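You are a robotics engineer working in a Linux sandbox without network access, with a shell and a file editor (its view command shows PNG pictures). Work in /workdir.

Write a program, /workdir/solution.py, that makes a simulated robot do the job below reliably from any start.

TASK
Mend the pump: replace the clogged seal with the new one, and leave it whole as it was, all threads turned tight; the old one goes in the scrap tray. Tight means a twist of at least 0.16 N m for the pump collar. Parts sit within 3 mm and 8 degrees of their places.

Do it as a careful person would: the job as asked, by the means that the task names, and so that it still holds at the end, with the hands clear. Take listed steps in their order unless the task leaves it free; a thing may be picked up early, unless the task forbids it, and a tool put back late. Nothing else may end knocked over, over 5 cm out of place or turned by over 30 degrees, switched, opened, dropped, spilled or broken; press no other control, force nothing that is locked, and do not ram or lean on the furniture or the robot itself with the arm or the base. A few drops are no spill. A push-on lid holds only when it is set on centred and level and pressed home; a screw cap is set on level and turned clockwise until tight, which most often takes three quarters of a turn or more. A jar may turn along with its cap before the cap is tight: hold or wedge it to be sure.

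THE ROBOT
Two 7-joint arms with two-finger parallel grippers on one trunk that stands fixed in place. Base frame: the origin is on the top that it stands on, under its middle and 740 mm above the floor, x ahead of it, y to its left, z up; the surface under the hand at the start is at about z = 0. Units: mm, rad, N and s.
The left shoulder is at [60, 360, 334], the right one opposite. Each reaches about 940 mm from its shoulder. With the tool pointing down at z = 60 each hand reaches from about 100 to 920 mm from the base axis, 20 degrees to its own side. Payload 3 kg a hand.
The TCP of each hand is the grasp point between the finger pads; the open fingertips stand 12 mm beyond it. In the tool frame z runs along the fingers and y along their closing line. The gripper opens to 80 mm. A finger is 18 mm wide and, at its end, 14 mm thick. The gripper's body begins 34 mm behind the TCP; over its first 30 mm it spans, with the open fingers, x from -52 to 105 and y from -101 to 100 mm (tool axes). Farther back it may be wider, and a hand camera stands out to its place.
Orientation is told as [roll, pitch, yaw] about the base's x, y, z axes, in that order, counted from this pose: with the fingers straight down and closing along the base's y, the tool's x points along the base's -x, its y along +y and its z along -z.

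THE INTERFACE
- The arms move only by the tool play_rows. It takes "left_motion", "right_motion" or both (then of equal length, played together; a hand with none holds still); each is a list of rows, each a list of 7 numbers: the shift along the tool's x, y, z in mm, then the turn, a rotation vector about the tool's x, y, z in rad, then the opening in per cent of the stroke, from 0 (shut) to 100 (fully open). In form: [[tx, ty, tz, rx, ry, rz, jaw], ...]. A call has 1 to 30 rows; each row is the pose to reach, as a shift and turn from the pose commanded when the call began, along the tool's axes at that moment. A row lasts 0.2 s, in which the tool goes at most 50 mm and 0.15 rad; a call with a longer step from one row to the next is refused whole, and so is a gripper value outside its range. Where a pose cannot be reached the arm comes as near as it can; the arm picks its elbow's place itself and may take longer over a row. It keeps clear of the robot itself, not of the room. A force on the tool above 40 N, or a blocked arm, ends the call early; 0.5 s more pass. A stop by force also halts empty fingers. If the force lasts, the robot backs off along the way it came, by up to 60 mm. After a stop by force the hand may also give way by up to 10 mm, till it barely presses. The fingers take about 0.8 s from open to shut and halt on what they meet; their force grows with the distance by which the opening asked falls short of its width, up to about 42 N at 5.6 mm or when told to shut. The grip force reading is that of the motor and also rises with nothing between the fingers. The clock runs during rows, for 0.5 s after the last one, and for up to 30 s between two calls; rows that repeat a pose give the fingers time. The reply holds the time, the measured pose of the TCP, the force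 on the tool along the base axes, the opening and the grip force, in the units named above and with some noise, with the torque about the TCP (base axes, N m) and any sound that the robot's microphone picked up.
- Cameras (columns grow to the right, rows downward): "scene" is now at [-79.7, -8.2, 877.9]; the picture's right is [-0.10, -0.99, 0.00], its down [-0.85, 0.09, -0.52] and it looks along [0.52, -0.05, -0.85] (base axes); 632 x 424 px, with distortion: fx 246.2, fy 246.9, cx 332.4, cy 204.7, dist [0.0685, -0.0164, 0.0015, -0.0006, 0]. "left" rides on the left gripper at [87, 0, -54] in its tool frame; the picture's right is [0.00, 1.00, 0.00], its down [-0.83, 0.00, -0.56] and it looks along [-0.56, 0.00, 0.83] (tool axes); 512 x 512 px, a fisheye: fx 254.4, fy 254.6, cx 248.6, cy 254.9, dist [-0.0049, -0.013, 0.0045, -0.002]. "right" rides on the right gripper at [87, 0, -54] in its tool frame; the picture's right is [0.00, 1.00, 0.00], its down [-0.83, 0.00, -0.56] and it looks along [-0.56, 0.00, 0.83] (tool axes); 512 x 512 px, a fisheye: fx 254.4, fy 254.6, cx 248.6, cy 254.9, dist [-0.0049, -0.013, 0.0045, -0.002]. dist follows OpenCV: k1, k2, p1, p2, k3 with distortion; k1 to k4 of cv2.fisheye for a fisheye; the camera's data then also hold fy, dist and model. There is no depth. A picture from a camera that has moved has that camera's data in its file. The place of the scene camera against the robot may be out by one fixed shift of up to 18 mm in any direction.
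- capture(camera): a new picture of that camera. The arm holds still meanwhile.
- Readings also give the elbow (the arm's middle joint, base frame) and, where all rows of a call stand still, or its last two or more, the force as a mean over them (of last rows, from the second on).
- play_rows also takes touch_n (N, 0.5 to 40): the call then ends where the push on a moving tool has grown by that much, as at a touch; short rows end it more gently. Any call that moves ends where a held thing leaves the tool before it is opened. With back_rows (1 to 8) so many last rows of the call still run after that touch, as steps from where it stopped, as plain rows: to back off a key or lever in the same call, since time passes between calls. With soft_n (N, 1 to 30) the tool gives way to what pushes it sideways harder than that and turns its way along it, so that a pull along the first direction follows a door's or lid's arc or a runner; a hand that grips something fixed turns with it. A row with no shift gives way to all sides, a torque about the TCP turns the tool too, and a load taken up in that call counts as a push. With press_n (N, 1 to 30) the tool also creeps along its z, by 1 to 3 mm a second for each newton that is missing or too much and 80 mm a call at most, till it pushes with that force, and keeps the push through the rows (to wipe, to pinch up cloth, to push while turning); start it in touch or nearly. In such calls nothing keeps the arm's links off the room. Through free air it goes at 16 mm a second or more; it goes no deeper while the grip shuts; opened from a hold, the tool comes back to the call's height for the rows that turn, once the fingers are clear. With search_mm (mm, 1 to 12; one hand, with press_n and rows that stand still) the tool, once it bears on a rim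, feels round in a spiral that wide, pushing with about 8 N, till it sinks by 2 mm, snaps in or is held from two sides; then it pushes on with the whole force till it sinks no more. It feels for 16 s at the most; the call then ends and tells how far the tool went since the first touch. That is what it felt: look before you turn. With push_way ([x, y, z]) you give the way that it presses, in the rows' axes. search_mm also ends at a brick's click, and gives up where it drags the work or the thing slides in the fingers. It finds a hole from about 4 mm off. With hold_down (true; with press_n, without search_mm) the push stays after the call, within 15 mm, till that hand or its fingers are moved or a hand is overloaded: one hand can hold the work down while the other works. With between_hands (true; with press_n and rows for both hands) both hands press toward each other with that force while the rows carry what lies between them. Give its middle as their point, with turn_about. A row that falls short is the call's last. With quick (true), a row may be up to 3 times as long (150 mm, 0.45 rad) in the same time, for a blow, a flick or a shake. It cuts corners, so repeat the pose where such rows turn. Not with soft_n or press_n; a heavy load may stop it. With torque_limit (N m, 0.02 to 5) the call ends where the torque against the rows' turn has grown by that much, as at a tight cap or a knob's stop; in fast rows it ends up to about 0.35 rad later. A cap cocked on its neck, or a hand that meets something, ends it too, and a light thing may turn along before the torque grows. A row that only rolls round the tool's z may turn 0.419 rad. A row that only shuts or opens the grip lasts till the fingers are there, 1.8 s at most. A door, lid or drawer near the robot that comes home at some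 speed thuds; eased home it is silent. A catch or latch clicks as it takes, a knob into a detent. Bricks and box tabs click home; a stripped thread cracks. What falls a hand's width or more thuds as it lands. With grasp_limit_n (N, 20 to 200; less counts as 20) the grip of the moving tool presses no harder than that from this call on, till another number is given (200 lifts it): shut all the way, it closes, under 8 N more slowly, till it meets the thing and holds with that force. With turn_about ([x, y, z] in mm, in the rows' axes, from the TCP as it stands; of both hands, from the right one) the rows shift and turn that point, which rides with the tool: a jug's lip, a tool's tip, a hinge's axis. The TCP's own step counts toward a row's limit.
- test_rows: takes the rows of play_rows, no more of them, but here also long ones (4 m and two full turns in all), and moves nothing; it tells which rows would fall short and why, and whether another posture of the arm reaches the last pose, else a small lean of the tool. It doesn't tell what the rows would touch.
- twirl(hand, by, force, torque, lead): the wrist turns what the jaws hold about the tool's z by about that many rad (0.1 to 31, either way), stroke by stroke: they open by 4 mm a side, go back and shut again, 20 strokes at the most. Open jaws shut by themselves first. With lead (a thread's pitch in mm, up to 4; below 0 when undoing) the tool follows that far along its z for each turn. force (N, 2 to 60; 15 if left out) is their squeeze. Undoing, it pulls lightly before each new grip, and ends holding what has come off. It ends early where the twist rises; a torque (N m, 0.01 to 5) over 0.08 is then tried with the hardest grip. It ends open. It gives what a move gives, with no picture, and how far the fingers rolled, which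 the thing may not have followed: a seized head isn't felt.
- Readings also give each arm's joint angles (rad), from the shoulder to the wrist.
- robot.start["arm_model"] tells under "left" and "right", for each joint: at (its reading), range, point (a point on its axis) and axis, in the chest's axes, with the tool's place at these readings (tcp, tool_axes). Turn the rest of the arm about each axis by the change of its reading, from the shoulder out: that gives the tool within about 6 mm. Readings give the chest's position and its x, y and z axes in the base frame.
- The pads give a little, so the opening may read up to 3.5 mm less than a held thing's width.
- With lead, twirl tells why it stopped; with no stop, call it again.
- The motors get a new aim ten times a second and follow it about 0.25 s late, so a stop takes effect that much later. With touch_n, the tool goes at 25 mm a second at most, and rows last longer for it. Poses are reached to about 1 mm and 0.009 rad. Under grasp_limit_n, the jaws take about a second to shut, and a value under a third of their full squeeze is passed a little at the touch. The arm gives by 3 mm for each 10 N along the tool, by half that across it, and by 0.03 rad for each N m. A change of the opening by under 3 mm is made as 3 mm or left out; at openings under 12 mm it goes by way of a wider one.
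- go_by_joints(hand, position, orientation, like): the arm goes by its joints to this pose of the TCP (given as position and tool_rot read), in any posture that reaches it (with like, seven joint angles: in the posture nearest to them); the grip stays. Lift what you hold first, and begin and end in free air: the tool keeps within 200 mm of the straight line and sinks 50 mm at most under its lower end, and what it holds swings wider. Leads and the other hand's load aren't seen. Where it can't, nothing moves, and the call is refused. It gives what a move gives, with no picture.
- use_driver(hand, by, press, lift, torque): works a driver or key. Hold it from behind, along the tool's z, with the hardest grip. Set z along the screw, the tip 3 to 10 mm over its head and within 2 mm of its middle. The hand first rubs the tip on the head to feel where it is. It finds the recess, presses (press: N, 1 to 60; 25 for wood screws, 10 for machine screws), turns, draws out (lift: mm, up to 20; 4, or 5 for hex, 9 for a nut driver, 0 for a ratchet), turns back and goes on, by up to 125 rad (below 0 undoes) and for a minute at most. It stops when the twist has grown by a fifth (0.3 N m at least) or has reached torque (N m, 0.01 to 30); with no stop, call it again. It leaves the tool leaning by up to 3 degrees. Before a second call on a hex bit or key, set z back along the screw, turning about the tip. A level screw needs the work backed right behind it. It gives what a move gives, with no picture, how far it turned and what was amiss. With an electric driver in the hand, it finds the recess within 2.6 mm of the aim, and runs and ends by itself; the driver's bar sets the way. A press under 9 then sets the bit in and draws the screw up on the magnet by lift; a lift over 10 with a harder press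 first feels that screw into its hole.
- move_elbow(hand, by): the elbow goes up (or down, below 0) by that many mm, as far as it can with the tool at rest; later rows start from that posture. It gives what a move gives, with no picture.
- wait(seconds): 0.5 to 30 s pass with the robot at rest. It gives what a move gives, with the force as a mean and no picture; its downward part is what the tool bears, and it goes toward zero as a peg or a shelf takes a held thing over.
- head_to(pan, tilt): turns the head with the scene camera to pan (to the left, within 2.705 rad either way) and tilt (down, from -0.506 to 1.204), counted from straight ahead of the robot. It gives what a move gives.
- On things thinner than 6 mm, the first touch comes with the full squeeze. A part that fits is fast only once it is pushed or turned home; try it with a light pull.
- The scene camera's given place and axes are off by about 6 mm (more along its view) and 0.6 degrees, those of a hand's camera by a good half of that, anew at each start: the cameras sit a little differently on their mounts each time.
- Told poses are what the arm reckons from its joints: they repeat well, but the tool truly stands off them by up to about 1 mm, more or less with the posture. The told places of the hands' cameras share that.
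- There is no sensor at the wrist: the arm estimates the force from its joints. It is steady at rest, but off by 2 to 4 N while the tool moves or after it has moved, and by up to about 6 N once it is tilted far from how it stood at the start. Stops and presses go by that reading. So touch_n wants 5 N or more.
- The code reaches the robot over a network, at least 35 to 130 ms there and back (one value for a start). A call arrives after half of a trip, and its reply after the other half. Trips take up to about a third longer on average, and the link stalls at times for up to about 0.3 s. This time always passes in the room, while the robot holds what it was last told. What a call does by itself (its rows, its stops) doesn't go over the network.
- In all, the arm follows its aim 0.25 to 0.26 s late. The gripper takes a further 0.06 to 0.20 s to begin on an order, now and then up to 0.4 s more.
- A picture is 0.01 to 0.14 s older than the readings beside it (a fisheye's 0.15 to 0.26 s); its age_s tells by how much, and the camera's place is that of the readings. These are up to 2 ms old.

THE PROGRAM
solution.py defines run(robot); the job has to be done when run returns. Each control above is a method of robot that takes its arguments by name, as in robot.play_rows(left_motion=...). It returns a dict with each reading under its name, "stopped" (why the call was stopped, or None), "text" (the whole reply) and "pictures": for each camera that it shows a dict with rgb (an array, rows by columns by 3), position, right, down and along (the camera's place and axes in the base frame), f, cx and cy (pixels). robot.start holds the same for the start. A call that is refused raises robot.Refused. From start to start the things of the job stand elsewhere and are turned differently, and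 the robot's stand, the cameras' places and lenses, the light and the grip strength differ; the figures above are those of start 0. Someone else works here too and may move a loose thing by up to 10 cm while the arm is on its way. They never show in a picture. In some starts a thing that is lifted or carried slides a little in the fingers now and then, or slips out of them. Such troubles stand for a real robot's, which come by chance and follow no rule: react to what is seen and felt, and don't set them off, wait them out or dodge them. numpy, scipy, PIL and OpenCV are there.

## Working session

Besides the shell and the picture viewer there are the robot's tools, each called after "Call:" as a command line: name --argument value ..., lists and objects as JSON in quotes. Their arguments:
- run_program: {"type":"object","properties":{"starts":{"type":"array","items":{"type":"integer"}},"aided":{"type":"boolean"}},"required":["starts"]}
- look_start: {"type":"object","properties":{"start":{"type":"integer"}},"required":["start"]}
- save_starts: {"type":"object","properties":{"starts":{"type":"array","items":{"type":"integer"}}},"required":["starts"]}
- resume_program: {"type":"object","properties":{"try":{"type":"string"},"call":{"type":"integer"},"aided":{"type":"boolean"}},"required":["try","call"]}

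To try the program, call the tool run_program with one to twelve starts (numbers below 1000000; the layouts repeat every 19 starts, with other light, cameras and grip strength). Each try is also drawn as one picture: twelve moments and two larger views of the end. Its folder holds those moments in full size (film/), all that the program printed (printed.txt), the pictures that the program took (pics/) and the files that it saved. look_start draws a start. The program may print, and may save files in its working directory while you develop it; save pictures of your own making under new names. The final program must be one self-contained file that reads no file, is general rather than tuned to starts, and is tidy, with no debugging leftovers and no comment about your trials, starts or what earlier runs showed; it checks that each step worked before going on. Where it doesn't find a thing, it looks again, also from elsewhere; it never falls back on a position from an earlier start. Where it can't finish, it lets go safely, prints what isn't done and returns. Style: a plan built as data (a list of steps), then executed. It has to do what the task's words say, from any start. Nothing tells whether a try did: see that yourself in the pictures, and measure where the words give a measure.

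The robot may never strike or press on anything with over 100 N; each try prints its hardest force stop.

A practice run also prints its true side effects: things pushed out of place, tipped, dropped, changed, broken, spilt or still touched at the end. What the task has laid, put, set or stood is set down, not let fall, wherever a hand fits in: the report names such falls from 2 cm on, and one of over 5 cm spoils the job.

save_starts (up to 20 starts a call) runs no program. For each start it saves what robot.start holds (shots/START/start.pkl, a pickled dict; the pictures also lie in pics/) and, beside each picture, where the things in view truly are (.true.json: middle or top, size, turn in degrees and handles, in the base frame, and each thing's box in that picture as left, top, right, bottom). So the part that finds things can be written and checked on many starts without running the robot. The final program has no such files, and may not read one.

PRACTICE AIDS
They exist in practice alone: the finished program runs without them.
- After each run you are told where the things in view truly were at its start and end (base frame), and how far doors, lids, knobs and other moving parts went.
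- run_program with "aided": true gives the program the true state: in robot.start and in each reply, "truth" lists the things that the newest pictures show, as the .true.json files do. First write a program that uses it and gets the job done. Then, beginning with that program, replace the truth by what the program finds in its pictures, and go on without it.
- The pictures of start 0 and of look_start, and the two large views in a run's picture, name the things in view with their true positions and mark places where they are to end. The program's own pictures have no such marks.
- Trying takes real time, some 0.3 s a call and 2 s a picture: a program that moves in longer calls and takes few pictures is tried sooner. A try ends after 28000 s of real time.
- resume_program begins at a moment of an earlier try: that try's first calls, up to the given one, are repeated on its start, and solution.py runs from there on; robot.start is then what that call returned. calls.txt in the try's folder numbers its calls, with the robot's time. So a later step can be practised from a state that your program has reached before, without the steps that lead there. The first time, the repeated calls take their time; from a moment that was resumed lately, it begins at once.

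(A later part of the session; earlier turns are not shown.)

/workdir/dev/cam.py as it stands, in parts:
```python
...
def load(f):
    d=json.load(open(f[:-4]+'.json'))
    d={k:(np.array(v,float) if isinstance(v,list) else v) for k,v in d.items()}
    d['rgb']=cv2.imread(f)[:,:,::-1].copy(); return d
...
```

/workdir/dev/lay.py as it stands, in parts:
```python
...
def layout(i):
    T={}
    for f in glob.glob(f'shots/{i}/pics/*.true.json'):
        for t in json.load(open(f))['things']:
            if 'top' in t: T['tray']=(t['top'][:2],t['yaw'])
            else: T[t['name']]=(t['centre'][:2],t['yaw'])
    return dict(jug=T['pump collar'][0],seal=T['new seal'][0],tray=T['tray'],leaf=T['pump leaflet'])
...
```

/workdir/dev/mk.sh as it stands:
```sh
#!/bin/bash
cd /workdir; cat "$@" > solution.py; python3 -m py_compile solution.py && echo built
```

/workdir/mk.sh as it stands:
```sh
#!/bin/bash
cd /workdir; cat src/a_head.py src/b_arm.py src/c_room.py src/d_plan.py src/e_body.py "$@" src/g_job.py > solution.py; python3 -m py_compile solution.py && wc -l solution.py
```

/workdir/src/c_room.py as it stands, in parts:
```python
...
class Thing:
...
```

```bash
cd /workdir; cat src/e_body.py src/f_aided.py src/g_job.py
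```

```text
# ------------------------------------------------------------------ moving the robot

class Body:
    """Moves the arms and keeps the latest readings."""

    def __init__(self, robot, planner):
        self.robot, self.planner, self.now = robot, planner, dict(robot.start)
        self.opening = {hand: min(self.now[hand + "_gripper_width"], 80.0) for hand in HANDS}
        self.load = {hand: np.empty((0, 4)) for hand in HANDS}
        self.aim = {hand: self.pose(hand)[1] for hand in HANDS}
        self.heard = ""

    def call(self, control, **arguments):
        reply = getattr(self.robot, control)(**arguments)
        self.now.update(reply)
        self.heard += " ".join(line for line in reply["text"].splitlines() if line.startswith("heard"))
        return reply

    def pose(self, hand):
        axes = Rotation.from_euler("xyz", self.now[hand + "_tool_rot"]).as_matrix() * [-1, 1, -1]
        return np.array(self.now[hand + "_position"], float), axes

    def joints(self, hand):
        return np.array(self.now[hand + "_joint angles"], float)

    def width(self, hand):
        return self.now[hand + "_gripper_width"]

    def lift_force(self, hand):
        return self.now[hand + "_wrist_force"][2]

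    def play(self, hand, shifts, spins=0.0, **options):
        """Play rows of shifts (base axes) and turns about the vertical; tell whether they ran to their end."""
        axes = self.pose(hand)[1]
        if Rotation.from_matrix(axes.T @ self.aim[hand]).magnitude() < 0.02:
            axes = self.aim[hand]
        spins = np.broadcast_to(spins, len(shifts))
        rows = np.column_stack([np.array(shifts) @ axes, np.outer(spins, axes[2]), np.full(len(spins), self.opening[hand] / 0.8)])
        stopped = self.call("play_rows", **{hand + "_motion": rows.tolist()}, **options)["stopped"]
        self.aim[hand] = axes if stopped else about_z(spins[-1]) @ axes
        return not stopped

    def slide(self, hand, shift, pace=12.0, stay=0, **options):
        """Shift the hand by pace mm a row and hold it there for stay more rows."""
        rows = int(np.clip(math.ceil(np.linalg.norm(shift) / pace), 1, 30 - stay))
        return self.play(hand, np.outer(np.minimum(np.arange(1, rows + stay + 1) / rows, 1), shift), **options)

    def jaws(self, hand, opening, **options):
        if opening != self.opening[hand] or options:
            self.opening[hand] = opening
            self.play(hand, [np.zeros(3)], **options)

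    def lower(self, hand, height, overrun=0.0):
        """Go straight down to a height of the TCP, or by overrun below it; return the height at which it ends.

        A touch ends the move. One that comes early is tried again, as the force reading may mislead.
        """
        for _ in range(4):
            top = self.pose(hand)[0][2]
            brisk = np.arange(5, top - height - 5, 5)[:20]
            done = brisk[-1] if len(brisk) else 0
            drops = np.r_[brisk, np.linspace(done, top - height + overrun, 9)[1:]]
            free = self.play(hand, np.outer(-drops, UP), touch_n=7)
            reached = self.pose(hand)[0][2]
            if free or reached < height + 1.5 or reached > top - 1:
                break
        return reached

    def reach(self, hand, point, axes, like):
        angles = Rotation.from_matrix(axes * [-1, 1, -1]).as_euler("xyz")
        try:
            stopped = self.call("go_by_joints", hand=hand, position=point.tolist(), orientation=angles.tolist(), like=like.tolist())["stopped"]
        except self.robot.Refused as refusal:
            raise Trouble(f"the {hand} arm cannot go to {point.round()}: {refusal}") from refusal
        self.aim[hand] = axes
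        if stopped:
            raise Trouble(f"the {hand} arm was stopped on its way: {stopped}")

    def travel(self, hand, posture, point=None, axes=None):
        """Take the hand through free air to a posture, and there to the exact pose if one is given."""
        arm, start = self.planner.arms[hand], self.joints(hand)
        balls = np.vstack([gripper_balls(max(self.width(hand), self.opening[hand])), self.load[hand]])
        route = self.planner.route(hand, start, posture, balls, self.joints(other(hand)))
        if route is None:
            raise Trouble(f"there is no free way for the {hand} arm")
        hops = []
        for a, b in zip([start] + route, route):
            count = max(1, math.ceil(np.abs((b - a) * [1, 1, 1, 1, 1, 1, 0.4]).max() / 0.8))
            hops += list(np.linspace(a, b, count + 1)[1:])
        points, turns = arm.tool(np.array(hops))
        if point is not None:
            points[-1], turns[-1] = point, axes
        for hop in zip(points, turns, hops):
            self.reach(hand, *hop)

    def approach(self, station, point=None, axes=None):
        """Go to the outer end of a station, or to a pose close to that."""
        arm = self.planner.arms[station.hand]
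        low, high = arm.tool(station.path[[0, -1]])[0]
        point = station.point + high - low if point is None else point
        axes = station.axes if axes is None else axes
        self.travel(station.hand, arm.solve(point, axes, station.path[-1:])[0][0], point, axes)

    def rest(self, hand):
        if np.abs(self.joints(hand) - REST).max() > 0.2:
            self.travel(hand, REST)

    def picture(self, camera, hand=None):
        """A picture that is taken once everything has come to rest."""
        self.call("wait", seconds=0.5)
        return self.call("capture", camera=camera)["pictures"][camera]


NAMES={'head':'pump head','spring':'pump spring','collar':'pump collar','old seal':'clogged seal','new seal':'new seal'}
import json
class Eyes:
    def __init__(self, body, room):
        self.body,self.room=body,room; self.log=[]
        call=body.call
        def spy(control,**a):
            r=call(control,**a)
            for l in r['text'].split('\n'):
                if not l.startswith(('left_','right_','chest','head pan','time_s','left joints','right joints')) and 'as much as was asked' not in l and control!='capture': print('   |',control,l[:200])
            if control=='go_by_joints':
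                e=np.abs(body.joints(a['hand'])-a['like']).max()
                if e>0.1: print('   posture off by',e.round(2),body.joints(a['hand']),np.round(a['like'],2))
            return r
        body.call=spy
    def shot(self,cam,what):
        self.body.picture(cam); T=self.body.now.get('truth') or []
        self.log.append(dict(cam=cam,what=what,truth=T,now={k:v for k,v in self.body.now.items() if k.startswith(('left_','right_','time'))}))
        json.dump(self.log,open('looks.json','w'))
        return {t['name']+('/top' if 'top' in t else ''):t for t in T}
    def thing(self,name,t):
        p=np.array([*t['centre'][:2],t['foot_top_z'][0]]); yaw=(t['yaw']-90)*DEG
        if name=='head': p[:2]-=17.5*np.array([math.cos(yaw),math.sin(yaw)])
        if t['tilt']>3: print('   tilted',name,t)
        return Thing(p,yaw)
    def calibrate(self,hand): self.shot(hand,['fingers'])
    def survey(self):
        self.body.call('head_to',pan=0.0,tilt=1.15)
        T=self.shot('scene',['survey']); z=lambda t:np.array([*t['centre'][:2],0.])
        return {'jug':Thing(z(T['pump collar'])),'tray':Thing(z(T['scrap tray']),T['scrap tray']['yaw']*DEG),
                'leaflet':Thing(z(T['pump leaflet']),(T['pump leaflet']['yaw']+90)*DEG),'new seal':Thing(z(T['new seal']))}
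    def pump(self,hand,hold):
        T=self.T=self.shot(hand,['pump',hold and hold.name,[n for n,t in self.room.things.items() if t.place[2]>50]])
        t=T.get('pump plunger') or T.get('green paint jug') or T.get('pump collar')
        return np.array([*t['centre'][:2],0.])
    def part(self,hand,name):
        T=self.shot(hand,['part',name,self.room.things[name].place.tolist(),self.room.things[name].yaw])
        if NAMES[name] not in T: T=self.shot('scene',['lost',name])
        return self.thing(name,T[NAMES[name]])
    def tray(self,hand):
        T=self.shot(hand,['tray'])
        if 'scrap tray' not in T: T=self.shot('scene',['lost','tray'])
        t=T['scrap tray']; return Thing(np.array([*t['centre'][:2],0.]),t['yaw']*DEG)
    def held(self,hold):
        p,R=self.body.pose(hold.hand); new=R.T@(self.thing(hold.name,self.T[NAMES[hold.name]]).place-p)
        print('   in hand',hold.name,(new-hold.place).round(1))
        return new if np.abs(new-hold.place).max()>1.2 else hold.place
    def debug(self):
        for c in ('left','right','scene'):
            T=self.shot(c,['debug'])
            for t in T.values():
                if 'centre' in t and 'leaf' not in t['name']: print('   ',c,t['name'],t['centre'],t['yaw'],t['tilt'],t['foot_top_z'])

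# ------------------------------------------------------------------ the job

@dataclass
class Hold:
    """A part in a hand: where its underside is and how it is turned, in the tool's axes."""
    name: str
    hand: str
    place: np.ndarray
    axes: np.ndarray


class Job:
    """The skills that the plan is made of. Each can be begun again after trouble."""

    def __init__(self, robot):
        self.room = Room({"unseen": Thing((LEAFLET_HEIGHT + 15) * UP)})
        self.planner = Planner(robot.start, self.room)
        self.body = Body(robot, self.planner)
        self.eyes = Eyes(self.body, self.room)
        self.things, self.hold = self.room.things, None

    # looking round

    def survey(self):
        body = self.body
        for hand in HANDS:
            body.slide(hand, max(400 - body.pose(hand)[0][2], 0) * UP, pace=35)
        for hand in sorted(HANDS, key=lambda hand: -abs(body.pose(hand)[0][1])):
            body.rest(hand)
        for hand in HANDS:
            self.eyes.calibrate(hand)
        self.things.update(self.eyes.survey())
        self.things.pop("unseen", None)
        jug = self.things["jug"]
        self.things["plunger"] = Thing(jug.place)
        for name in ("old seal", "collar", "spring", "head"):
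            self.things[name] = Thing(jug.place + PARTS[name].seat * UP, jug.yaw + math.pi)

    def find_pump(self):
        """Look at the pump from close by, and put right what the view from afar made of it."""
        stations = [station for hand in HANDS for station in self.planner.grasps(hand, "head", 0.0)[:1]]
        stations = stations or [station for hand in HANDS for station in self.planner.grasps(hand, "head", PITCHES[3])[:1]]
        if not stations:
            raise Trouble("no hand gets over the pump")
        station = min(stations, key=lambda station: station.cost)
        self.body.approach(station)
        self.see_pump(station.hand)

    def see_pump(self, hand):
        shift = self.eyes.pump(hand, self.hold) - self.things["jug"].place
        for name, thing in self.things.items():
            if name in ("jug", "plunger") or thing.place[2] > 50:
                thing.place = thing.place + shift
        return shift

    def where(self, name):
        place = self.things[name].place
        return "pump" if place[2] > 50 else "tray" if place[2] > 2 else "table"

    # taking and putting

    def come_over(self, station, name):
        """Bring the open hand over a part, by sight; the station moves with what is seen."""
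        body, hand = self.body, station.hand
        body.rest(other(hand))
        body.jaws(hand, PARTS[name].opening)
        body.approach(station)
        for _ in range(3):
            before = self.things[name].place
            if self.where(name) == "pump":
                self.see_pump(hand)
            else:
                self.things[name] = self.eyes.part(hand, name)
            shift = self.things[name].place - before
            if np.linalg.norm(shift) > 12:
                raise Trouble(f"the {name} is {np.linalg.norm(shift):.0f} mm from where it was")
            station.point = station.point + shift
            body.approach(station)
            if np.linalg.norm(shift) < 4:
                break
        if body.lower(hand, station.point[2]) > station.point[2] + 2.5:
            raise Trouble(f"the fingers met something over the {name}")

    def close_on(self, hand, name):
        part, body = PARTS[name], self.body
        body.jaws(hand, 0, grasp_limit_n=part.squeeze)
        if not -4 < body.width(hand) - 2 * part.radius < 3:
            raise Trouble(f"the fingers closed to {body.width(hand):.1f} mm on the {name}")

    def take_up(self, hand, name):
        """From here on the part counts as being in the hand."""
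        thing, (point, axes) = self.things.pop(name), self.body.pose(hand)
        place = axes.T @ (thing.place - point) * [1, 0, 1]
        self.hold = Hold(name, hand, place, axes.T @ about_z(thing.yaw))
        load = part_balls(PARTS[name], 0)
        load[:, :3] = place + (load[:, :3] + PARTS[name].grip * UP) @ self.hold.axes.T
        self.body.load[hand] = load

    def held_thing(self):
        point, axes = self.body.pose(self.hold.hand)
        turn = axes @ self.hold.axes
        return Thing(point + axes @ self.hold.place, math.atan2(turn[1, 0], turn[0, 0]))

    def check_hold(self):
        hold = self.hold
        if hold and self.body.width(hold.hand) < 2 * PARTS[hold.name].radius - 5:
            self.let_go()
            raise Trouble(f"the {hold.name} slipped out of the fingers")

    def let_go(self):
        hold = self.hold
        self.things[hold.name] = self.held_thing()
        self.hold, self.body.load[hold.hand] = None, np.empty((0, 4))
        self.body.jaws(hold.hand, PARTS[hold.name].opening - 4)

    def lift_out(self):
        """Lift the held part clear of the plunger or the table."""
        hand, bottom = self.hold.hand, self.held_thing().place[2]
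        rise = max(PLUNGER_TOP + 12 - bottom, 10) if bottom > 50 else HOVER - 10
        self.body.slide(hand, rise * UP, pace=6)
        self.check_hold()

    def pick(self, name, goal):
        """Take a part in a grasp from which it can go to its goal, or else to a better place on the table."""
        postures = {hand: self.body.joints(hand) for hand in HANDS}
        grasp = self.planner.transfer(name, goal, postures) or self.planner.transfer(name, "table", postures)
        if grasp is None:
            raise Trouble(f"no hand gets at the {name}")
        self.come_over(grasp, name)
        self.close_on(grasp.hand, name)
        self.take_up(grasp.hand, name)
        self.lift_out()

    def set_down_station(self, goal):
        """The best station for putting the held part at its goal, or else on the table; and which it is."""
        hold, body = self.hold, self.body
        upright = hold.axes.T
        for goal in (goal, "table"):
            stations = self.planner.set_downs(hold.hand, hold.name, goal, upright, -upright @ hold.place, 0.0)
            if stations:
                posture = body.joints(hold.hand)
                return min(stations[:80], key=lambda s: s.cost + 3 * np.abs(s.path[-1] - posture).max()), goal
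        raise Trouble(f"there is no place for the {hold.name}")

    def put(self, goal):
        body, hold = self.body, self.hold
        station, goal = self.set_down_station(goal)
        body.approach(station)
        self.check_hold()
        if goal == "pump":
            self.fit(station)
        else:
            if goal == "tray":
                before, self.things["tray"] = self.things["tray"], self.eyes.tray(hold.hand)
                if np.linalg.norm(self.things["tray"].place - before.place) > 6:
                    return
            reached = body.lower(hold.hand, station.point[2], overrun=6)
            self.check_hold()
            if reached > station.point[2] + 12:
                raise Trouble(f"something is in the way of the {hold.name}")
        self.let_go()
        place = self.things[hold.name].place
        if goal == "pump":
            place[:2] = self.things["jug"].place[:2]
        else:
            place[2] = TRAY_FLOOR * (goal == "tray")
        body.slide(hold.hand, max(HOVER, (PLUNGER_TOP + 22 - station.point[2]) * (goal == "pump")) * UP)

    def fit(self, station):
        """Thread the held part over the plunger, down to where it rests."""
        body, hold = self.body, self.hold
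        part = PARTS[hold.name]
        rests = part.seat + {"collar": THREAD_LENGTH, "head": 6.5}.get(hold.name, 0)
        self.see_pump(hold.hand)
        hold.place = self.eyes.held(hold)
        point = self.things["jug"].place - station.axes @ hold.place
        body.approach(station, point + (PLUNGER_TOP + 6) * UP)
        reached = body.lower(hold.hand, point[2] + rests, overrun=3) - point[2]
        self.check_hold()
        print(f"  {hold.name} rests at {reached:.1f}")
        if reached > rests + 2:
            raise Trouble(f"the {hold.name} stops {reached - rests:.1f} mm too high")
        if part.spout:
            self.press_home(point[2] + part.seat)

    def press_home(self, height):
        body, hand = self.body, self.hold.hand
        body.heard = ""
        for _ in range(10):
            body.slide(hand, -2 * UP, pace=1, stay=2)
            if "snap" in body.heard or body.lift_force(hand) > 33:
                break
        print("  pressed with", body.lift_force(hand), body.heard, body.pose(hand)[0][2] - height)
        body.slide(hand, 0.3 * max(body.lift_force(hand) - 3, 0) * UP, pace=2, stay=1)
        if "snap" not in body.heard:
            raise Trouble("the head did not snap home")

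    def bring(self, name, goal):
        for _ in range(5):
            if self.hold is None:
                if self.where(name) == goal:
                    return
                self.pick(name, goal)
            self.put(goal)
        raise Trouble(f"the {name} does not get to the {goal}")

    # the head and the collar

    def pull_head(self):
        body = self.body
        pairs = self.planner.pulls()
        if not pairs:
            raise Trouble("the hands find no room to pull the head off")
        puller, holder = pairs[0]
        hand, helper, jug = puller.hand, holder.hand, self.things["jug"].place
        self.come_over(puller, "head")
        self.close_on(hand, "head")
        self.take_up(hand, "head")
        body.slide(hand, PLUNGER_PLAY * UP, pace=3, touch_n=7)
        holder.point = holder.point + self.things["jug"].place - jug
        body.jaws(helper, 0)
        body.approach(holder)
        body.slide(helper, holder.point + 14 * UP - body.pose(helper)[0], pace=8, touch_n=8)
        reached = body.lower(helper, holder.point[2] - 3, overrun=12)
        print("  holder touches at", reached, holder.point[2])
        body.play(helper, np.zeros((8, 3)), press_n=25, hold_down=True, push_way=(-body.pose(helper)[1][2]).tolist())
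        body.heard, start = "", body.pose(hand)[0][2]
        for _ in range(14):
            body.slide(hand, 2.5 * UP, pace=1.25, stay=2)
            print("  pull", body.pose(hand)[0][2], body.lift_force(hand), body.now[helper + "_wrist_force"], body.pose(helper)[0])
            if "pop" in body.heard or body.lift_force(hand) < -33:
                break
        body.slide(hand, 8 * UP, pace=3, touch_n=7)
        body.slide(helper, 20 * UP, pace=6)
        body.slide(helper, 20 * UP - 40 * holder.axes[:, 2])
        body.rest(helper)
        self.check_hold()
        if "pop" not in body.heard:
            raise Trouble("the head did not come off")

    def collar_station(self):
        stations = [station for station in map(self.planner.strokes, HANDS) if station and station.sweep > 0.6]
        if not stations:
            raise Trouble("no hand can turn the collar")
        return min(stations, key=lambda station: station.cost)

    def spin(self, hand, angle, rise=0.0, pace=0.14, **options):
        """Turn the hand about the vertical; tell how far it went and whether it ran to its end."""
        before = self.body.pose(hand)[1]
        shares = np.linspace(0, 1, 1 + math.ceil(abs(angle) / pace))[1:]
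        free = self.body.play(hand, np.outer(shares, rise * UP), shares * angle, **options)
        turn = self.body.pose(hand)[1] @ before.T
        return angle / 2 + wrap(math.atan2(turn[1, 0], turn[0, 0]) - angle / 2), free

    def unscrew(self):
        body, station, part = self.body, self.collar_station(), PARTS["collar"]
        hand, lead, turned_by = station.hand, THREAD_PITCH / math.tau, 0.0
        self.come_over(station, "collar")
        while turned_by < 5 * math.tau:
            self.close_on(hand, "collar")
            angle, _ = self.spin(hand, station.sweep, station.sweep * lead)
            turned_by += angle
            print("  turned", turned_by, body.pose(hand)[0], body.joints(hand), body.now[hand + "_wrist_force"])
            if turned_by * lead > THREAD_LENGTH - 1:
                top = body.pose(hand)[0][2]
                body.slide(hand, 7 * UP, pace=1, stay=2, touch_n=6)
                print("  pull test", body.pose(hand)[0][2] - top, body.lift_force(hand), body.now["stopped"])
                if not body.now["stopped"] and body.lift_force(hand) > -5:
                    self.things["collar"].place[2] = body.pose(hand)[0][2] - part.grip
                    self.take_up(hand, "collar")
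                    self.lift_out()
                    return
                body.slide(hand, (top - body.pose(hand)[0][2]) * UP, pace=2)
            body.jaws(hand, part.opening - 6)
            self.spin(hand, -angle, pace=0.4)
        raise Trouble("the collar does not come off")

    def tighten(self):
        body, station, part = self.body, self.collar_station(), PARTS["collar"]
        hand, lead, turned_by = station.hand, THREAD_PITCH / math.tau, 0.0
        low = station.point[2]
        station.point = station.point + (self.things["collar"].place[2] - part.seat - 1) * UP
        self.come_over(station, "collar")
        angle = -station.sweep
        while turned_by < 5 * math.tau:
            self.spin(hand, -angle, pace=0.4)
            self.close_on(hand, "collar")
            if turned_by == 0:
                body.slide(hand, -1.5 * UP)
            sink = min(station.sweep * lead, max(body.pose(hand)[0][2] - low + 1, 0))
            angle, free = self.spin(hand, -station.sweep, -sink, torque_limit=0.45)
            turned_by -= angle
            print("  turned", turned_by, body.pose(hand)[0], body.now[hand + "_wrist_torque"], body.now[hand + "_wrist_force"], free)
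            if not free:
                for _ in range(3):
                    more, free = self.spin(hand, -0.2, pace=0.02, torque_limit=0.5)
                    print("   more", more, free, body.now[hand + "_wrist_torque"])
                body.jaws(hand, part.opening - 6)
                self.things["collar"].place[2] = part.seat
                body.slide(hand, 60 * UP)
                return
            body.jaws(hand, part.opening - 6)
        raise Trouble("the collar does not get tight")

    def clear_hands(self):
        for hand in HANDS:
            self.body.rest(hand)


PLAN = [
    ("look over the table", Job.survey),
    ("find the pump", Job.find_pump),
    ("pull the head off", Job.pull_head),
    ("set the head aside", Job.bring, "head", "table"),
    ("set the spring aside", Job.bring, "spring", "table"),
    ("unscrew the collar", Job.unscrew),
    ("set the collar aside", Job.bring, "collar", "table"),
    ("put the clogged seal in the scrap tray", Job.bring, "old seal", "tray"),
    ("fit the new seal", Job.bring, "new seal", "pump"),
    ("set the collar on", Job.bring, "collar", "pump"),
    ("turn the collar tight", Job.tighten),
    ("put the spring back", Job.bring, "spring", "pump"),
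    ("press the head on", Job.bring, "head", "pump"),
    ("take the hands clear", Job.clear_hands),
]


def run(robot):
    job = Job(robot)
    for index, (title, skill, *arguments) in enumerate(PLAN):
        for attempt in range(3):
            print(f"{title} t={job.body.now['time_s']}")
            try:
                skill(job, *arguments)
                break
            except Trouble as trouble:
                print(f"{title}: {trouble}")
                if "from where it was" not in str(trouble):
                    job.eyes.debug()
                    return
        else:
            return
    print("done")
```

```bash
cd /workdir; ls runs/016_start2 runs/016_start2/pics; cat runs/016_start2/printed.txt | tail -30; cat runs/016_start2/calls.txt | cut -c1-200; cat dev/cam.py; cat tmp/hm.py tmp/mont.py; cat tmp/off.py tmp/t4.py
```

```text
runs/016_start2:
calls.txt
film
film.png
looks.json
pics
printed.txt
solution.py

runs/016_start2/pics:
000_left.json
000_left.png
000_right.json
000_right.png
000_scene.json
000_scene.png
009_left.json
009_left.png
012_right.json
012_right.png
015_scene.json
015_scene.png
look over the table t=0.0
Traceback (most recent call last):
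  File "solution.py", line 1093, in run
    skill(job, *arguments)
    ~~~~~^^^^^^^^^^^^^^^^^
  File "solution.py", line 791, in survey
    self.things.update(self.eyes.survey())
                       ~~~~~~~~~~~~~~~~^^
  File "solution.py", line 736, in survey
    return {'jug':Thing(z(T['pump collar'])),'tray':Thing(z(T['scrap tray']),T['scrap tray']['yaw']*DEG),
                                                            ~^^^^^^^^^^^^^^
KeyError: 'scrap tray'
1 0.8 s play_rows
2 2.2 s play_rows
3 3.6 s go_by_joints
4 5.1 s go_by_joints
5 7.3 s go_by_joints
6 8.8 s go_by_joints
7 9.8 s wait
8 9.9 s capture
9 11.0 s wait
10 11.1 s capture
11 12.2 s head_to
12 13.3 s wait
13 13.4 s capture
import json, numpy as np, cv2, glob
def load(f):
    d=json.load(open(f[:-4]+'.json'))
    d={k:(np.array(v,float) if isinstance(v,list) else v) for k,v in d.items()}
    d['rgb']=cv2.imread(f)[:,:,::-1].copy(); return d
def axes(c): return np.array([c['right'],c['down'],c['along']])
def K(c): return np.array([[c['f'],0,c['cx']],[0,c['fy'],c['cy']],[0,0,1.]])
def project(c,P):
    P=np.asarray(P,float); sh=P.shape[:-1]
    q=(P.reshape(-1,3)-c['position'])@axes(c).T; k=c['dist']
    if c['model']=='fisheye':
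        r=np.hypot(q[:,0],q[:,1])+1e-9; t=np.arctan2(r,q[:,2]); t2=t*t
        s=t*(1+t2*(k[0]+t2*(k[1]+t2*(k[2]+t2*k[3]))))/r; x,y=q[:,0]*s,q[:,1]*s
    else:
        a,b=q[:,0]/q[:,2],q[:,1]/q[:,2]; r2=a*a+b*b; s=1+r2*(k[0]+r2*(k[1]+r2*k[4]))
        x=a*s+2*k[2]*a*b+k[3]*(r2+2*a*a); y=b*s+k[2]*(r2+2*b*b)+2*k[3]*a*b
    return np.stack([c['f']*x+c['cx'],c['fy']*y+c['cy']],-1).reshape(*sh,2)
def ray(c,uv):
    uv=np.asarray(uv,float).reshape(-1,1,2)
    if c['model']=='fisheye': n=cv2.fisheye.undistortPoints(uv,K(c),c['dist'])
    else: n=cv2.undistortPoints(uv,K(c),c['dist'])
    n=n.reshape(-1,2); d=np.c_[n,np.ones(len(n))]@axes(c)
    return d/np.linalg.norm(d,axis=1,keepdims=True)
def onplane(c,uv,z):
    d=ray(c,uv); return c['position']+d*((z-c['position'][2])/d[:,2])[:,None]
def tri(obs):
    A=np.zeros((3,3)); b=np.zeros(3)
    for c,uv in obs:
        d=ray(c,uv)[0]; M=np.eye(3)-np.outer(d,d); A+=M; b+=M@c['position']
    return np.linalg.solve(A,b)
def plane_view(c,o,u,v,W,H,s):
    a,b=np.meshgrid(np.arange(int(W/s))*s,np.arange(int(H/s))*s)
    P=np.array(o,float)+a[...,None]*np.array(u,float)+b[...,None]*np.array(v,float)
    m=project(c,P).astype(np.float32)
    return cv2.remap(c['rgb'],m[...,0],m[...,1],cv2.INTER_CUBIC)[:,:,::-1].copy()
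def grid(im,x0,y0,s,step,sx=1,sy=1):
    H,W=im.shape[:2]
    for i in range(0,W):
        v=x0+sx*i*s
        if abs(v/step-round(v/step))<s/step/2: cv2.line(im,(i,0),(i,H),(0,200,255),1) if False else [cv2.circle(im,(i,j),0,(0,200,255),1) for j in range(0,H,4)]; cv2.putText(im,str(int(round(v))),(i+2,12),0,0.35,(0,255,255),1)
    for j in range(0,H):
        v=y0+sy*j*s
        if abs(v/step-round(v/step))<s/step/2: [cv2.circle(im,(i,j),0,(0,200,255),1) for i in range(0,W,4)]; cv2.putText(im,str(int(round(v))),(2,j-2),0,0.35,(0,255,255),1)
    return im
import cv2,glob,sys
sys.path.insert(0,'tmp')
from mont import montage
run=glob.glob('runs/'+sys.argv[1]+'*')[0]
cols=int(sys.argv[2]); sc=float(sys.argv[3])
fs=[f for f in sorted(glob.glob(run+'/pics/*.png')) if '/000_' not in f]
if len(sys.argv)>4: fs=eval('fs['+sys.argv[4]+']')
ims=[]
for f in fs:
    i=cv2.imread(f)
    if 'scene' not in f: i=cv2.rotate(i,cv2.ROTATE_180)
    cv2.putText(i,f.split('/')[-1][:-4],(3,14),0,0.5,(0,255,255),1); ims.append(i)
montage(ims,cols,'tmp/m1.png',sc)
import sys, cv2, numpy as np
def montage(ims, cols, out, scale=1.0):
    h=max(i.shape[0] for i in ims); w=max(i.shape[1] for i in ims)
    rows=(len(ims)+cols-1)//cols
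    M=np.zeros((rows*h, cols*w,3),np.uint8)
    for k,i in enumerate(ims):
        r,c=divmod(k,cols); M[r*h:r*h+i.shape[0], c*w:c*w+i.shape[1]]=i
    if scale!=1: M=cv2.resize(M,None,fx=scale,fy=scale,interpolation=cv2.INTER_AREA if scale<1 else cv2.INTER_CUBIC)
    cv2.imwrite(out,M)
if __name__=='__main__':
    out=sys.argv[1]; cols=int(sys.argv[2]); scale=float(sys.argv[3])
    ims=[]
    for f in sys.argv[4:]:
        i=cv2.imread(f); cv2.putText(i,f[-28:],(3,14),0,0.45,(0,255,255),1); ims.append(i)
    montage(ims,cols,out,scale)
import sys,pickle,time
sys.path[:0]=['dev','tmp']
import lay
def room_of(i):
    L=lay.layout(i); r=Room(); z=lambda p:np.array([p[0],p[1],0.])
    r.things=dict(jug=Thing(z(L['jug'])),plunger=Thing(z(L['jug'])),tray=Thing(z(L['tray'][0]),L['tray'][1]*DEG),leaflet=Thing(z(L['leaf'][0]),L['leaf'][1]*DEG+math.pi/2))
    r.things['new seal']=Thing(z(L['seal']))
    r.things['head']=Thing(z(L['jug'])+143*UP,math.pi); r.things['spring']=Thing(z(L['jug'])+120*UP)
    return r
np.set_printoptions(suppress=True,precision=2,linewidth=170)
exec(''.join(open(f).read() for f in ('src/a_head.py','src/b_arm.py','src/c_room.py','src/d_plan.py','tmp/off.py')))
def ang(R):
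    return np.round(Rotation.from_matrix(R*[1,-1,-1]).as_euler('yxz')[[2,0,1]]/DEG)
for i in map(int,sys.argv[1:]):
    s=lay.start(i); room=room_of(i); P=Planner(s,room); J=room.things['jug'].place; t0=time.time()
    P.rest={h:REST for h in HANDS}; Q=dict(P.rest)
    def show(tag,st,balls=gripper_balls(50),beside=None):
        if st is None: print('  ',tag,'NONE !!!!!'); return
        r=P.route(st.hand,Q[st.hand],st.path[-1],balls,beside); Q[st.hand]=st.path[-1]
        print('  %-14s %-5s'%(tag,st.hand),st.point.round(),ang(st.axes),'c%.0f'%st.cost,st.path[0],'sw',st.sweep,'route',len(r) if r else 'NONE !!!!','%.0fs'%(time.time()-t0))
    print('layout',i,J)
    pr=P.pulls()
    if not pr: print('no pull'); continue
    a,b=pr[0]; show('pull',a); show('hold',b,gripper_balls(0),a.path[2]); Q[b.hand]=P.rest[b.hand]
    def put(name,goal,g):
        th=room.things[name]
        e=P.set_downs(g.hand,name,goal,g.axes,g.point-th.place,th.yaw)
        room.things.pop(name)
        if not e: print('   no set down !!!!',name); return
        e=min(e[:60],key=lambda st:st.cost+2*np.abs(st.path[-1]-Q[g.hand]).max())
        show(' > '+goal,e); T=e.axes@g.axes.T
        if goal!='pump' or name in('head','spring'): room.things[name]=Thing(e.point-T@(g.point-th.place),th.yaw+math.atan2(T[1,0],T[0,0]))
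    def move(name,goal):
        g=P.transfer(name,goal,Q)
        if g is None and goal!='table':
            print('   via table'); move(name,'table'); g=P.transfer(name,goal,Q)
        if g is None: print('   NO TRANSFER !!!!',name); return
        Q[other(g.hand)]=P.rest[other(g.hand)]
        show(name,g); put(name,goal,g)
    put('head','table',a); move('spring','table')
    st=min(filter(None,map(P.strokes,HANDS)),key=lambda s:s.cost); show('strokes',st)
    room.things['collar']=Thing(J+80*UP); put('collar','table',st)
    room.things['old seal']=Thing(J+101*UP); move('old seal','tray'); move('new seal','pump'); move('collar','pump'); move('spring','pump'); move('head','pump')
```

```bash
cd /workdir; python3 tmp/mont.py tmp/m1.png 2 1.3 runs/016_start2/pics/000_scene.png runs/016_start2/pics/015_scene.png runs/016_start2/pics/009_left.png runs/016_start2/pics/012_right.png; python3 -c "
import json
L=json.load(open('runs/016_start2/looks.json'))
for l in L:
    print(l['cam'],l['what'])
    for t in l['truth']: print('   ',t)
"
```

```text
left ['fingers']
    {'name': 'new seal', 'centre': [245.0, -29.0, 8.0], 'size': [26.0, 26.0, 16.0], 'yaw': -154.0, 'tilt': 0, 'foot_top_z': [0.0, 16.0]}
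    {'name': 'pump collar', 'centre': [170.0, 100.0, 100.0], 'size': [43.0, 43.0, 40.0], 'yaw': -90.0, 'tilt': 0, 'foot_top_z': [80.0, 120.0]}
    {'name': 'pump head', 'centre': [152.0, 100.0, 154.0], 'size': [34.0, 69.0, 22.0], 'yaw': -90.0, 'tilt': 0, 'foot_top_z': [143.0, 165.0]}
    {'name': 'scrap tray', 'top': [205.0, -137.0, 4.0], 'size': [100.0, 80.0], 'yaw': 97.0}
right ['fingers']
    {'name': 'new seal', 'centre': [245.0, -29.0, 8.0], 'size': [26.0, 26.0, 16.0], 'yaw': -154.0, 'tilt': 0, 'foot_top_z': [0.0, 16.0]}
    {'name': 'pump collar', 'centre': [170.0, 100.0, 100.0], 'size': [43.0, 43.0, 40.0], 'yaw': -90.0, 'tilt': 0, 'foot_top_z': [80.0, 120.0]}
    {'name': 'pump head', 'centre': [152.0, 100.0, 154.0], 'size': [34.0, 69.0, 22.0], 'yaw': -90.0, 'tilt': 0, 'foot_top_z': [143.0, 165.0]}
    {'name': 'scrap tray', 'top': [205.0, -137.0, 4.0], 'size': [100.0, 80.0], 'yaw': 97.0}
scene ['survey']
    {'name': 'new seal', 'centre': [245.0, -29.0, 8.0], 'size': [26.0, 26.0, 16.0], 'yaw': -154.0, 'tilt': 0, 'foot_top_z': [0.0, 16.0]}
    {'name': 'pump collar', 'centre': [170.0, 100.0, 100.0], 'size': [43.0, 43.0, 40.0], 'yaw': -90.0, 'tilt': 0, 'foot_top_z': [80.0, 120.0]}
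    {'name': 'pump head', 'centre': [152.0, 100.0, 154.0], 'size': [34.0, 69.0, 22.0], 'yaw': -90.0, 'tilt': 0, 'foot_top_z': [143.0, 165.0]}
    {'name': 'scrap tray', 'top': [205.0, -137.0, 4.0], 'size': [100.0, 80.0], 'yaw': 97.0}
```

View /workdir/tmp/m1.png

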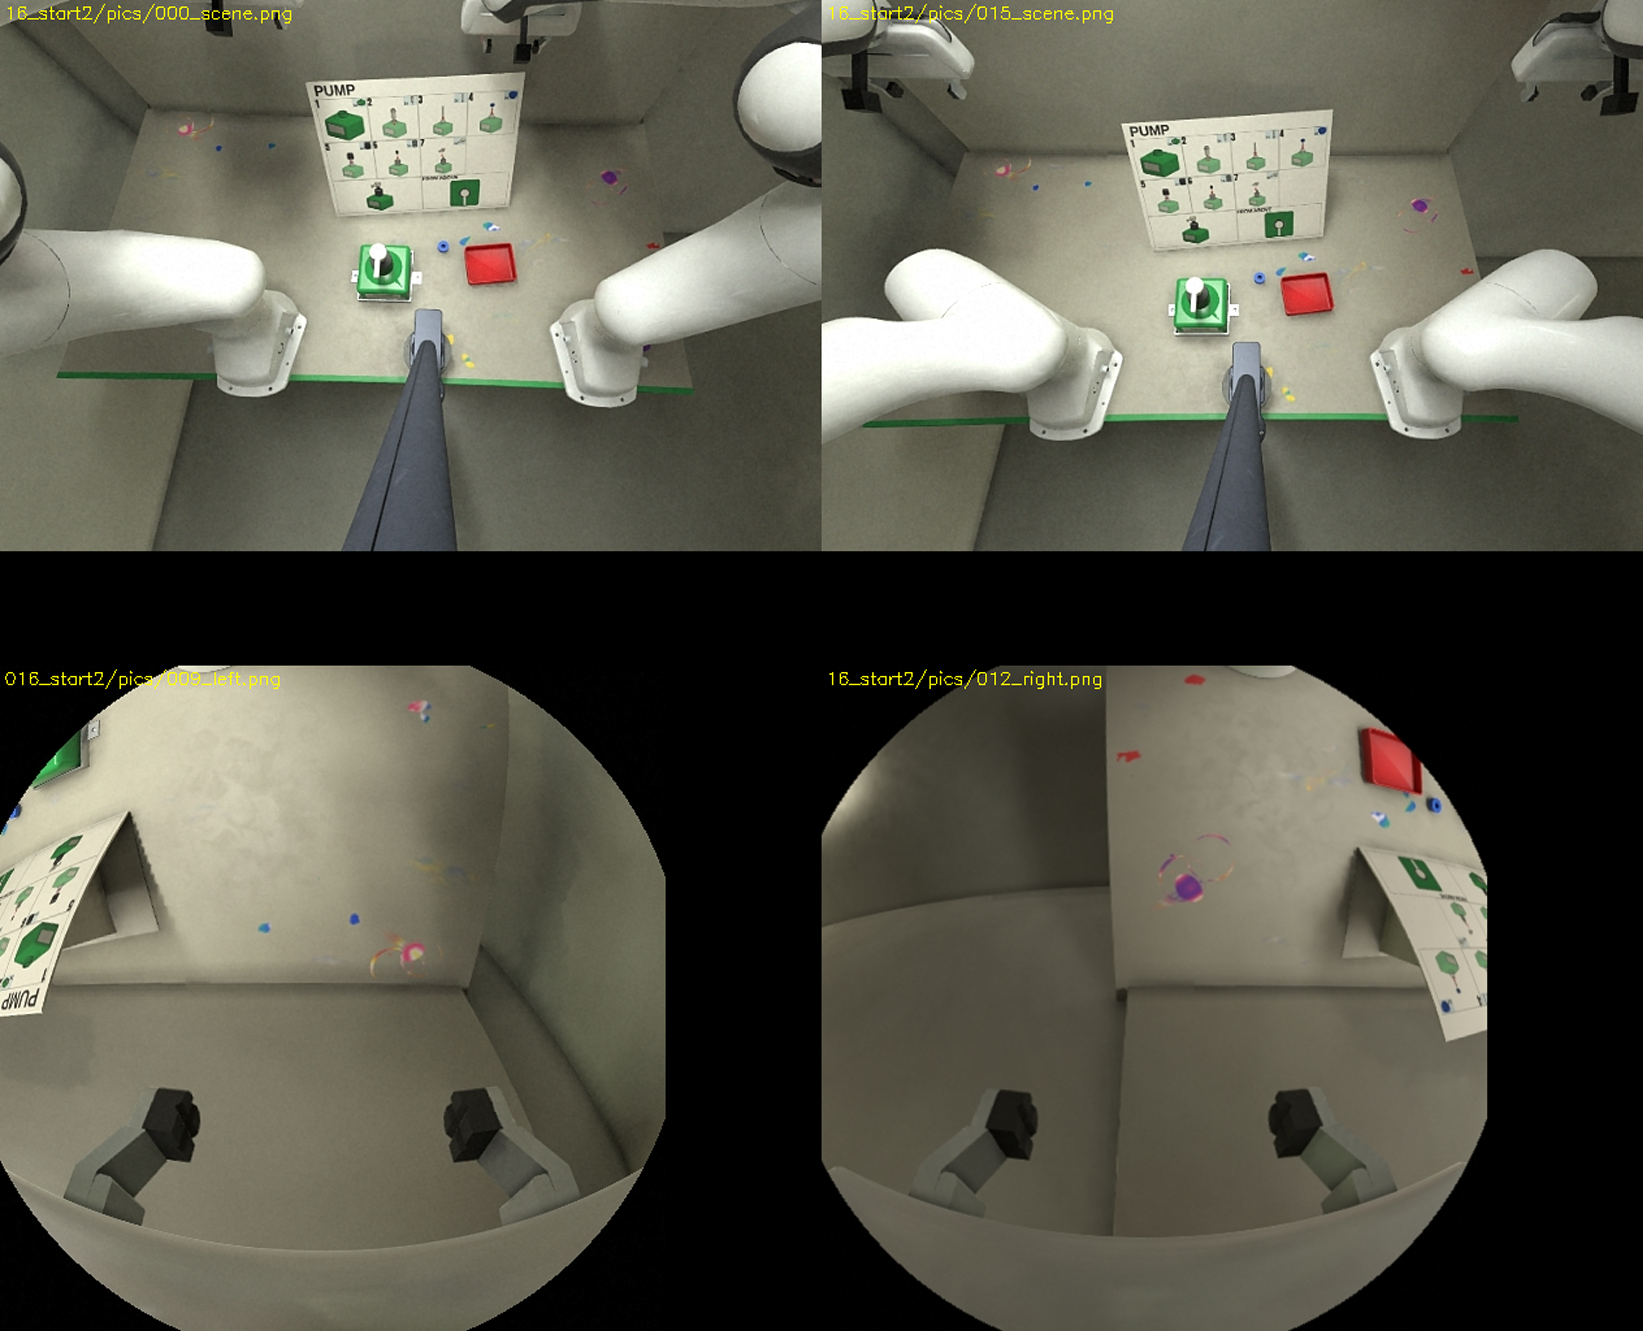

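```bash
cd /workdir; cat dev/lay.py; python3 - <<'E'
import json
for t in json.load(open('shots/2/pics/000_scene.true.json')): print(t)
E
python3 - <<'E'
import sys,pickle
sys.path[:0]=['/workdir/dev']
import lay
print([ (list(map(int,lay.layout(i)['jug'][:2]))+list(map(int,lay.layout(i)['seal'][:2])), list(map(int,lay.layout(i)['leaf'][0][:2]))+[lay.layout(i)['leaf'][1]]) for i in range(19)])
E
```

```text
import json,pickle,glob
def layout(i):
    T={}
    for f in glob.glob(f'shots/{i}/pics/*.true.json'):
        for t in json.load(open(f))['things']:
            if 'top' in t: T['tray']=(t['top'][:2],t['yaw'])
            else: T[t['name']]=(t['centre'][:2],t['yaw'])
    return dict(jug=T['pump collar'][0],seal=T['new seal'][0],tray=T['tray'],leaf=T['pump leaflet'])
def start(i): return pickle.load(open(f'shots/{i}/start.pkl','rb'))
time_s
things
[([120, 100, 139, -52], [409, 199, -87.0]), ([170, 50, 207, -168], [367, 84, -87.0]), ([170, 100, 245, -29], [434, 31, -85.0]), ([170, 150, 162, -59], [359, 87, -93.0]), ([70, 150, 119, 24], [281, 241, -92.0]), ([170, 150, 179, -12], [447, 143, -107.0]), ([120, 200, 140, -11], [324, 182, -94.0]), ([120, 100, 179, -22], [332, 55, -93.0]), ([170, 50, 236, -75], [480, -49, -89.0]), ([120, 100, 5, 99], [388, 140, -84.0]), ([170, -50, 69, -179], [451, -108, -104.0]), ([120, 100, 211, 0], [434, 90, -89.0]), ([170, 50, 63, -135], [384, 153, -101.0]), ([170, 150, 277, -65], [388, 237, -92.0]), ([120, 100, 166, -72], [399, 36, -97.0]), ([170, 100, 246, -9], [463, -10, -77.0]), ([170, 150, 108, -29], [456, 84, -90.0]), ([120, 100, 136, -55], [402, 53, -79.0]), ([170, 150, 128, 0], [460, 69, -94.0])]
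```

```bash
cd /workdir; python3 - <<'E'
import re
s=open('src/f_aided.py').read()
s=s.replace("import json\n","""import json
LEAF=[([120, 100, 139, -52], [409, 199, -87.0]), ([170, 50, 207, -168], [367, 84, -87.0]), ([170, 100, 245, -29], [434, 31, -85.0]), ([170, 150, 162, -59], [359, 87, -93.0]), ([70, 150, 119, 24], [281, 241, -92.0]), ([170, 150, 179, -12], [447, 143, -107.0]), ([120, 200, 140, -11], [324, 182, -94.0]), ([120, 100, 179, -22], [332, 55, -93.0]), ([170, 50, 236, -75], [480, -49, -89.0]), ([120, 100, 5, 99], [388, 140, -84.0]), ([170, -50, 69, -179], [451, -108, -104.0]), ([120, 100, 211, 0], [434, 90, -89.0]), ([170, 50, 63, -135], [384, 153, -101.0]), ([170, 150, 277, -65], [388, 237, -92.0]), ([120, 100, 166, -72], [399, 36, -97.0]), ([170, 100, 246, -9], [463, -10, -77.0]), ([170, 150, 108, -29], [456, 84, -90.0]), ([120, 100, 136, -55], [402, 53, -79.0]), ([170, 150, 128, 0], [460, 69, -94.0])]
""")
s=s.replace("return {t['name']+('/top' if 'top' in t else ''):t for t in T}","return {t['name']:dict(t,centre=t.get('centre') or t['top']) for t in T}")
s=s.replace("""        return {'jug':Thing(z(T['pump collar']))""","""        key=np.r_[z(T['pump collar'])[:2],z(T['new seal'])[:2]]; leaf=min(LEAF,key=lambda l:np.abs(key-l[0]).sum())[1]
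        T['pump leaflet']=dict(centre=leaf,yaw=leaf[2])
        return {'jug':Thing(z(T['pump collar']))""")
s=s.replace("if 'centre' in t and 'leaf' not in t['name']","if 'tilt' in t and 'leaf' not in t['name']")
open('src/f_aided.py','w').write(s)
E
./mk.sh src/f_aided.py
```

```text
1105 solution.py
```

Call:
run_program --starts '[2]' --aided true

```text
start 2: the program ran to its end; ended at 194 s after 99 calls; force stops 2, the hardest at 40 N; side effects: mend collar is still touched; mend pump leaflet is still touched; picture: runs/017_start2/film.png
truly, at the start (base frame, mm): new seal middle [245.0, -29.0, 8.0], turned -154.0 degrees; pump collar middle [170.0, 100.0, 100.0], turned -90.0 degrees; pump head middle [152.0, 100.0, 154.0], turned -90.0 degrees; scrap tray top [205.0, -137.0, 4.0], turned 97.0 degrees; pump leaflet middle [434.0, 31.0, 133.0], turned -85.0 degrees; scrap tray middle [205.0, -137.0, 13.0], turned 97.0 degrees
truly, at the end (base frame, mm): pump barrel middle [170.0, 100.0, 64.0], turned -89.0 degrees; pump plunger middle [170.0, 100.0, 105.0], turned -90.0 degrees; new seal middle [245.0, -29.0, 8.0], turned -154.0 degrees; pump spring middle [165.0, -30.0, 11.0], turned -101.0 degrees; pump collar middle [408.0, -287.0, 91.0], turned -158.0 degrees; pump head middle [232.0, 254.0, 11.0], turned 20.0 degrees; clogged seal middle [170.0, 100.0, 109.0], turned -88.0 degrees; scrap tray top [205.0, -137.0, 4.0], turned 97.0 degrees; pump leaflet middle [471.0, -58.0, 133.0], turned -78.0 degrees; scrap tray middle [205.0, -137.0, 13.0], turned 97.0 degrees
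ned 16.002732317147256 [169.8 100.2 127.9] [ 0.857  0.173  0.459  2.492 -0.15   0.497 -2.993] [1.0, -1.2, 0.7]
  turned 20.0119185377766 [169.8 100.1 130. ] [ 0.85   0.168  0.468  2.491 -0.159  0.504 -2.988] [-0.7, -0.6, -2.3]
  pull test 7.199999999999989 -1.4 None
set the collar aside t=185.4
   | go_by_joints stops so far: 1, the hardest at 40 N
   | go_by_joints stopped (right hand): the force on the tool passed its limit at 40 N (the readings are from after the stop); the commanded pose is now the measured one
set the collar aside: the right arm was stopped on its way: stopped (right hand): the force on the tool passed its limit at 40 N (the readings are from after the stop); the commanded pose is now the measured one
   | wait stops so far: 2, the hardest at 40 N
   | wait stopped (right hand): the force on the tool passed its limit at 40 N (the readings are from after the stop); the commanded pose is now the measured one
    left pump barrel [170.0, 100.0, 64.0] -89.0 0 [20.0, 107.0]
    left pump plunger [170.0, 100.0, 105.0] -90.0 0 [58.0, 152.0]
    left new seal [245.0, -29.0, 8.0] -154.0 0 [0.0, 16.0]
    left pump spring [165.0, -30.0, 11.0] -101.0 0 [0.0, 22.0]
    left pump collar [408.0, -287.0, 91.0] -158.0 1 [70.0, 111.0]
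    left pump head [232.0, 254.0, 11.0] 20.0 0 [0.0, 22.0]
    left clogged seal [170.0, 100.0, 109.0] -88.0 0 [101.0, 117.0]
    left scrap tray [205.0, -137.0, 13.0] 97.0 0 [0.0, 25.0]
   | wait stops so far: 2, the hardest at 40 N
    right pump barrel [170.0, 100.0, 64.0] -89.0 0 [20.0, 107.0]
    right new seal [245.0, -29.0, 8.0] -154.0 0 [0.0, 16.0]
    right pump spring [165.0, -30.0, 11.0] -101.0 0 [0.0, 22.0]
    right pump collar [408.0, -287.0, 91.0] -158.0 1 [70.0, 111.0]
    right pump head [232.0, 254.0, 11.0] 20.0 0 [0.0, 22.0]
    right clogged seal [170.0, 100.0, 109.0] -88.0 0 [101.0, 117.0]
    right scrap tray [205.0, -137.0, 13.0] 97.0 0 [0.0, 25.0]
   | wait stops so far: 2, the hardest at 40 N
    scene pump barrel [170.0, 100.0, 64.0] -89.0 0 [20.0, 107.0]
    scene pump plunger [170.0, 100.0, 105.0] -90.0 0 [58.0, 152.0]
    scene new seal [245.0, -29.0, 8.0] -154.0 0 [0.0, 16.0]
    scene pump spring [165.0, -30.0, 11.0] -101.0 0 [0.0, 22.0]
    scene pump collar [408.0, -287.0, 91.0] -158.0 1 [70.0, 111.0]
    scene pump head [232.0, 254.0, 11.0] 20.0 0 [0.0, 22.0]
    scene clogged seal [170.0, 100.0, 109.0] -88.0 0 [101.0, 117.0]
    scene scrap tray [205.0, -137.0, 13.0] 97.0 0 [0.0, 25.0]
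```

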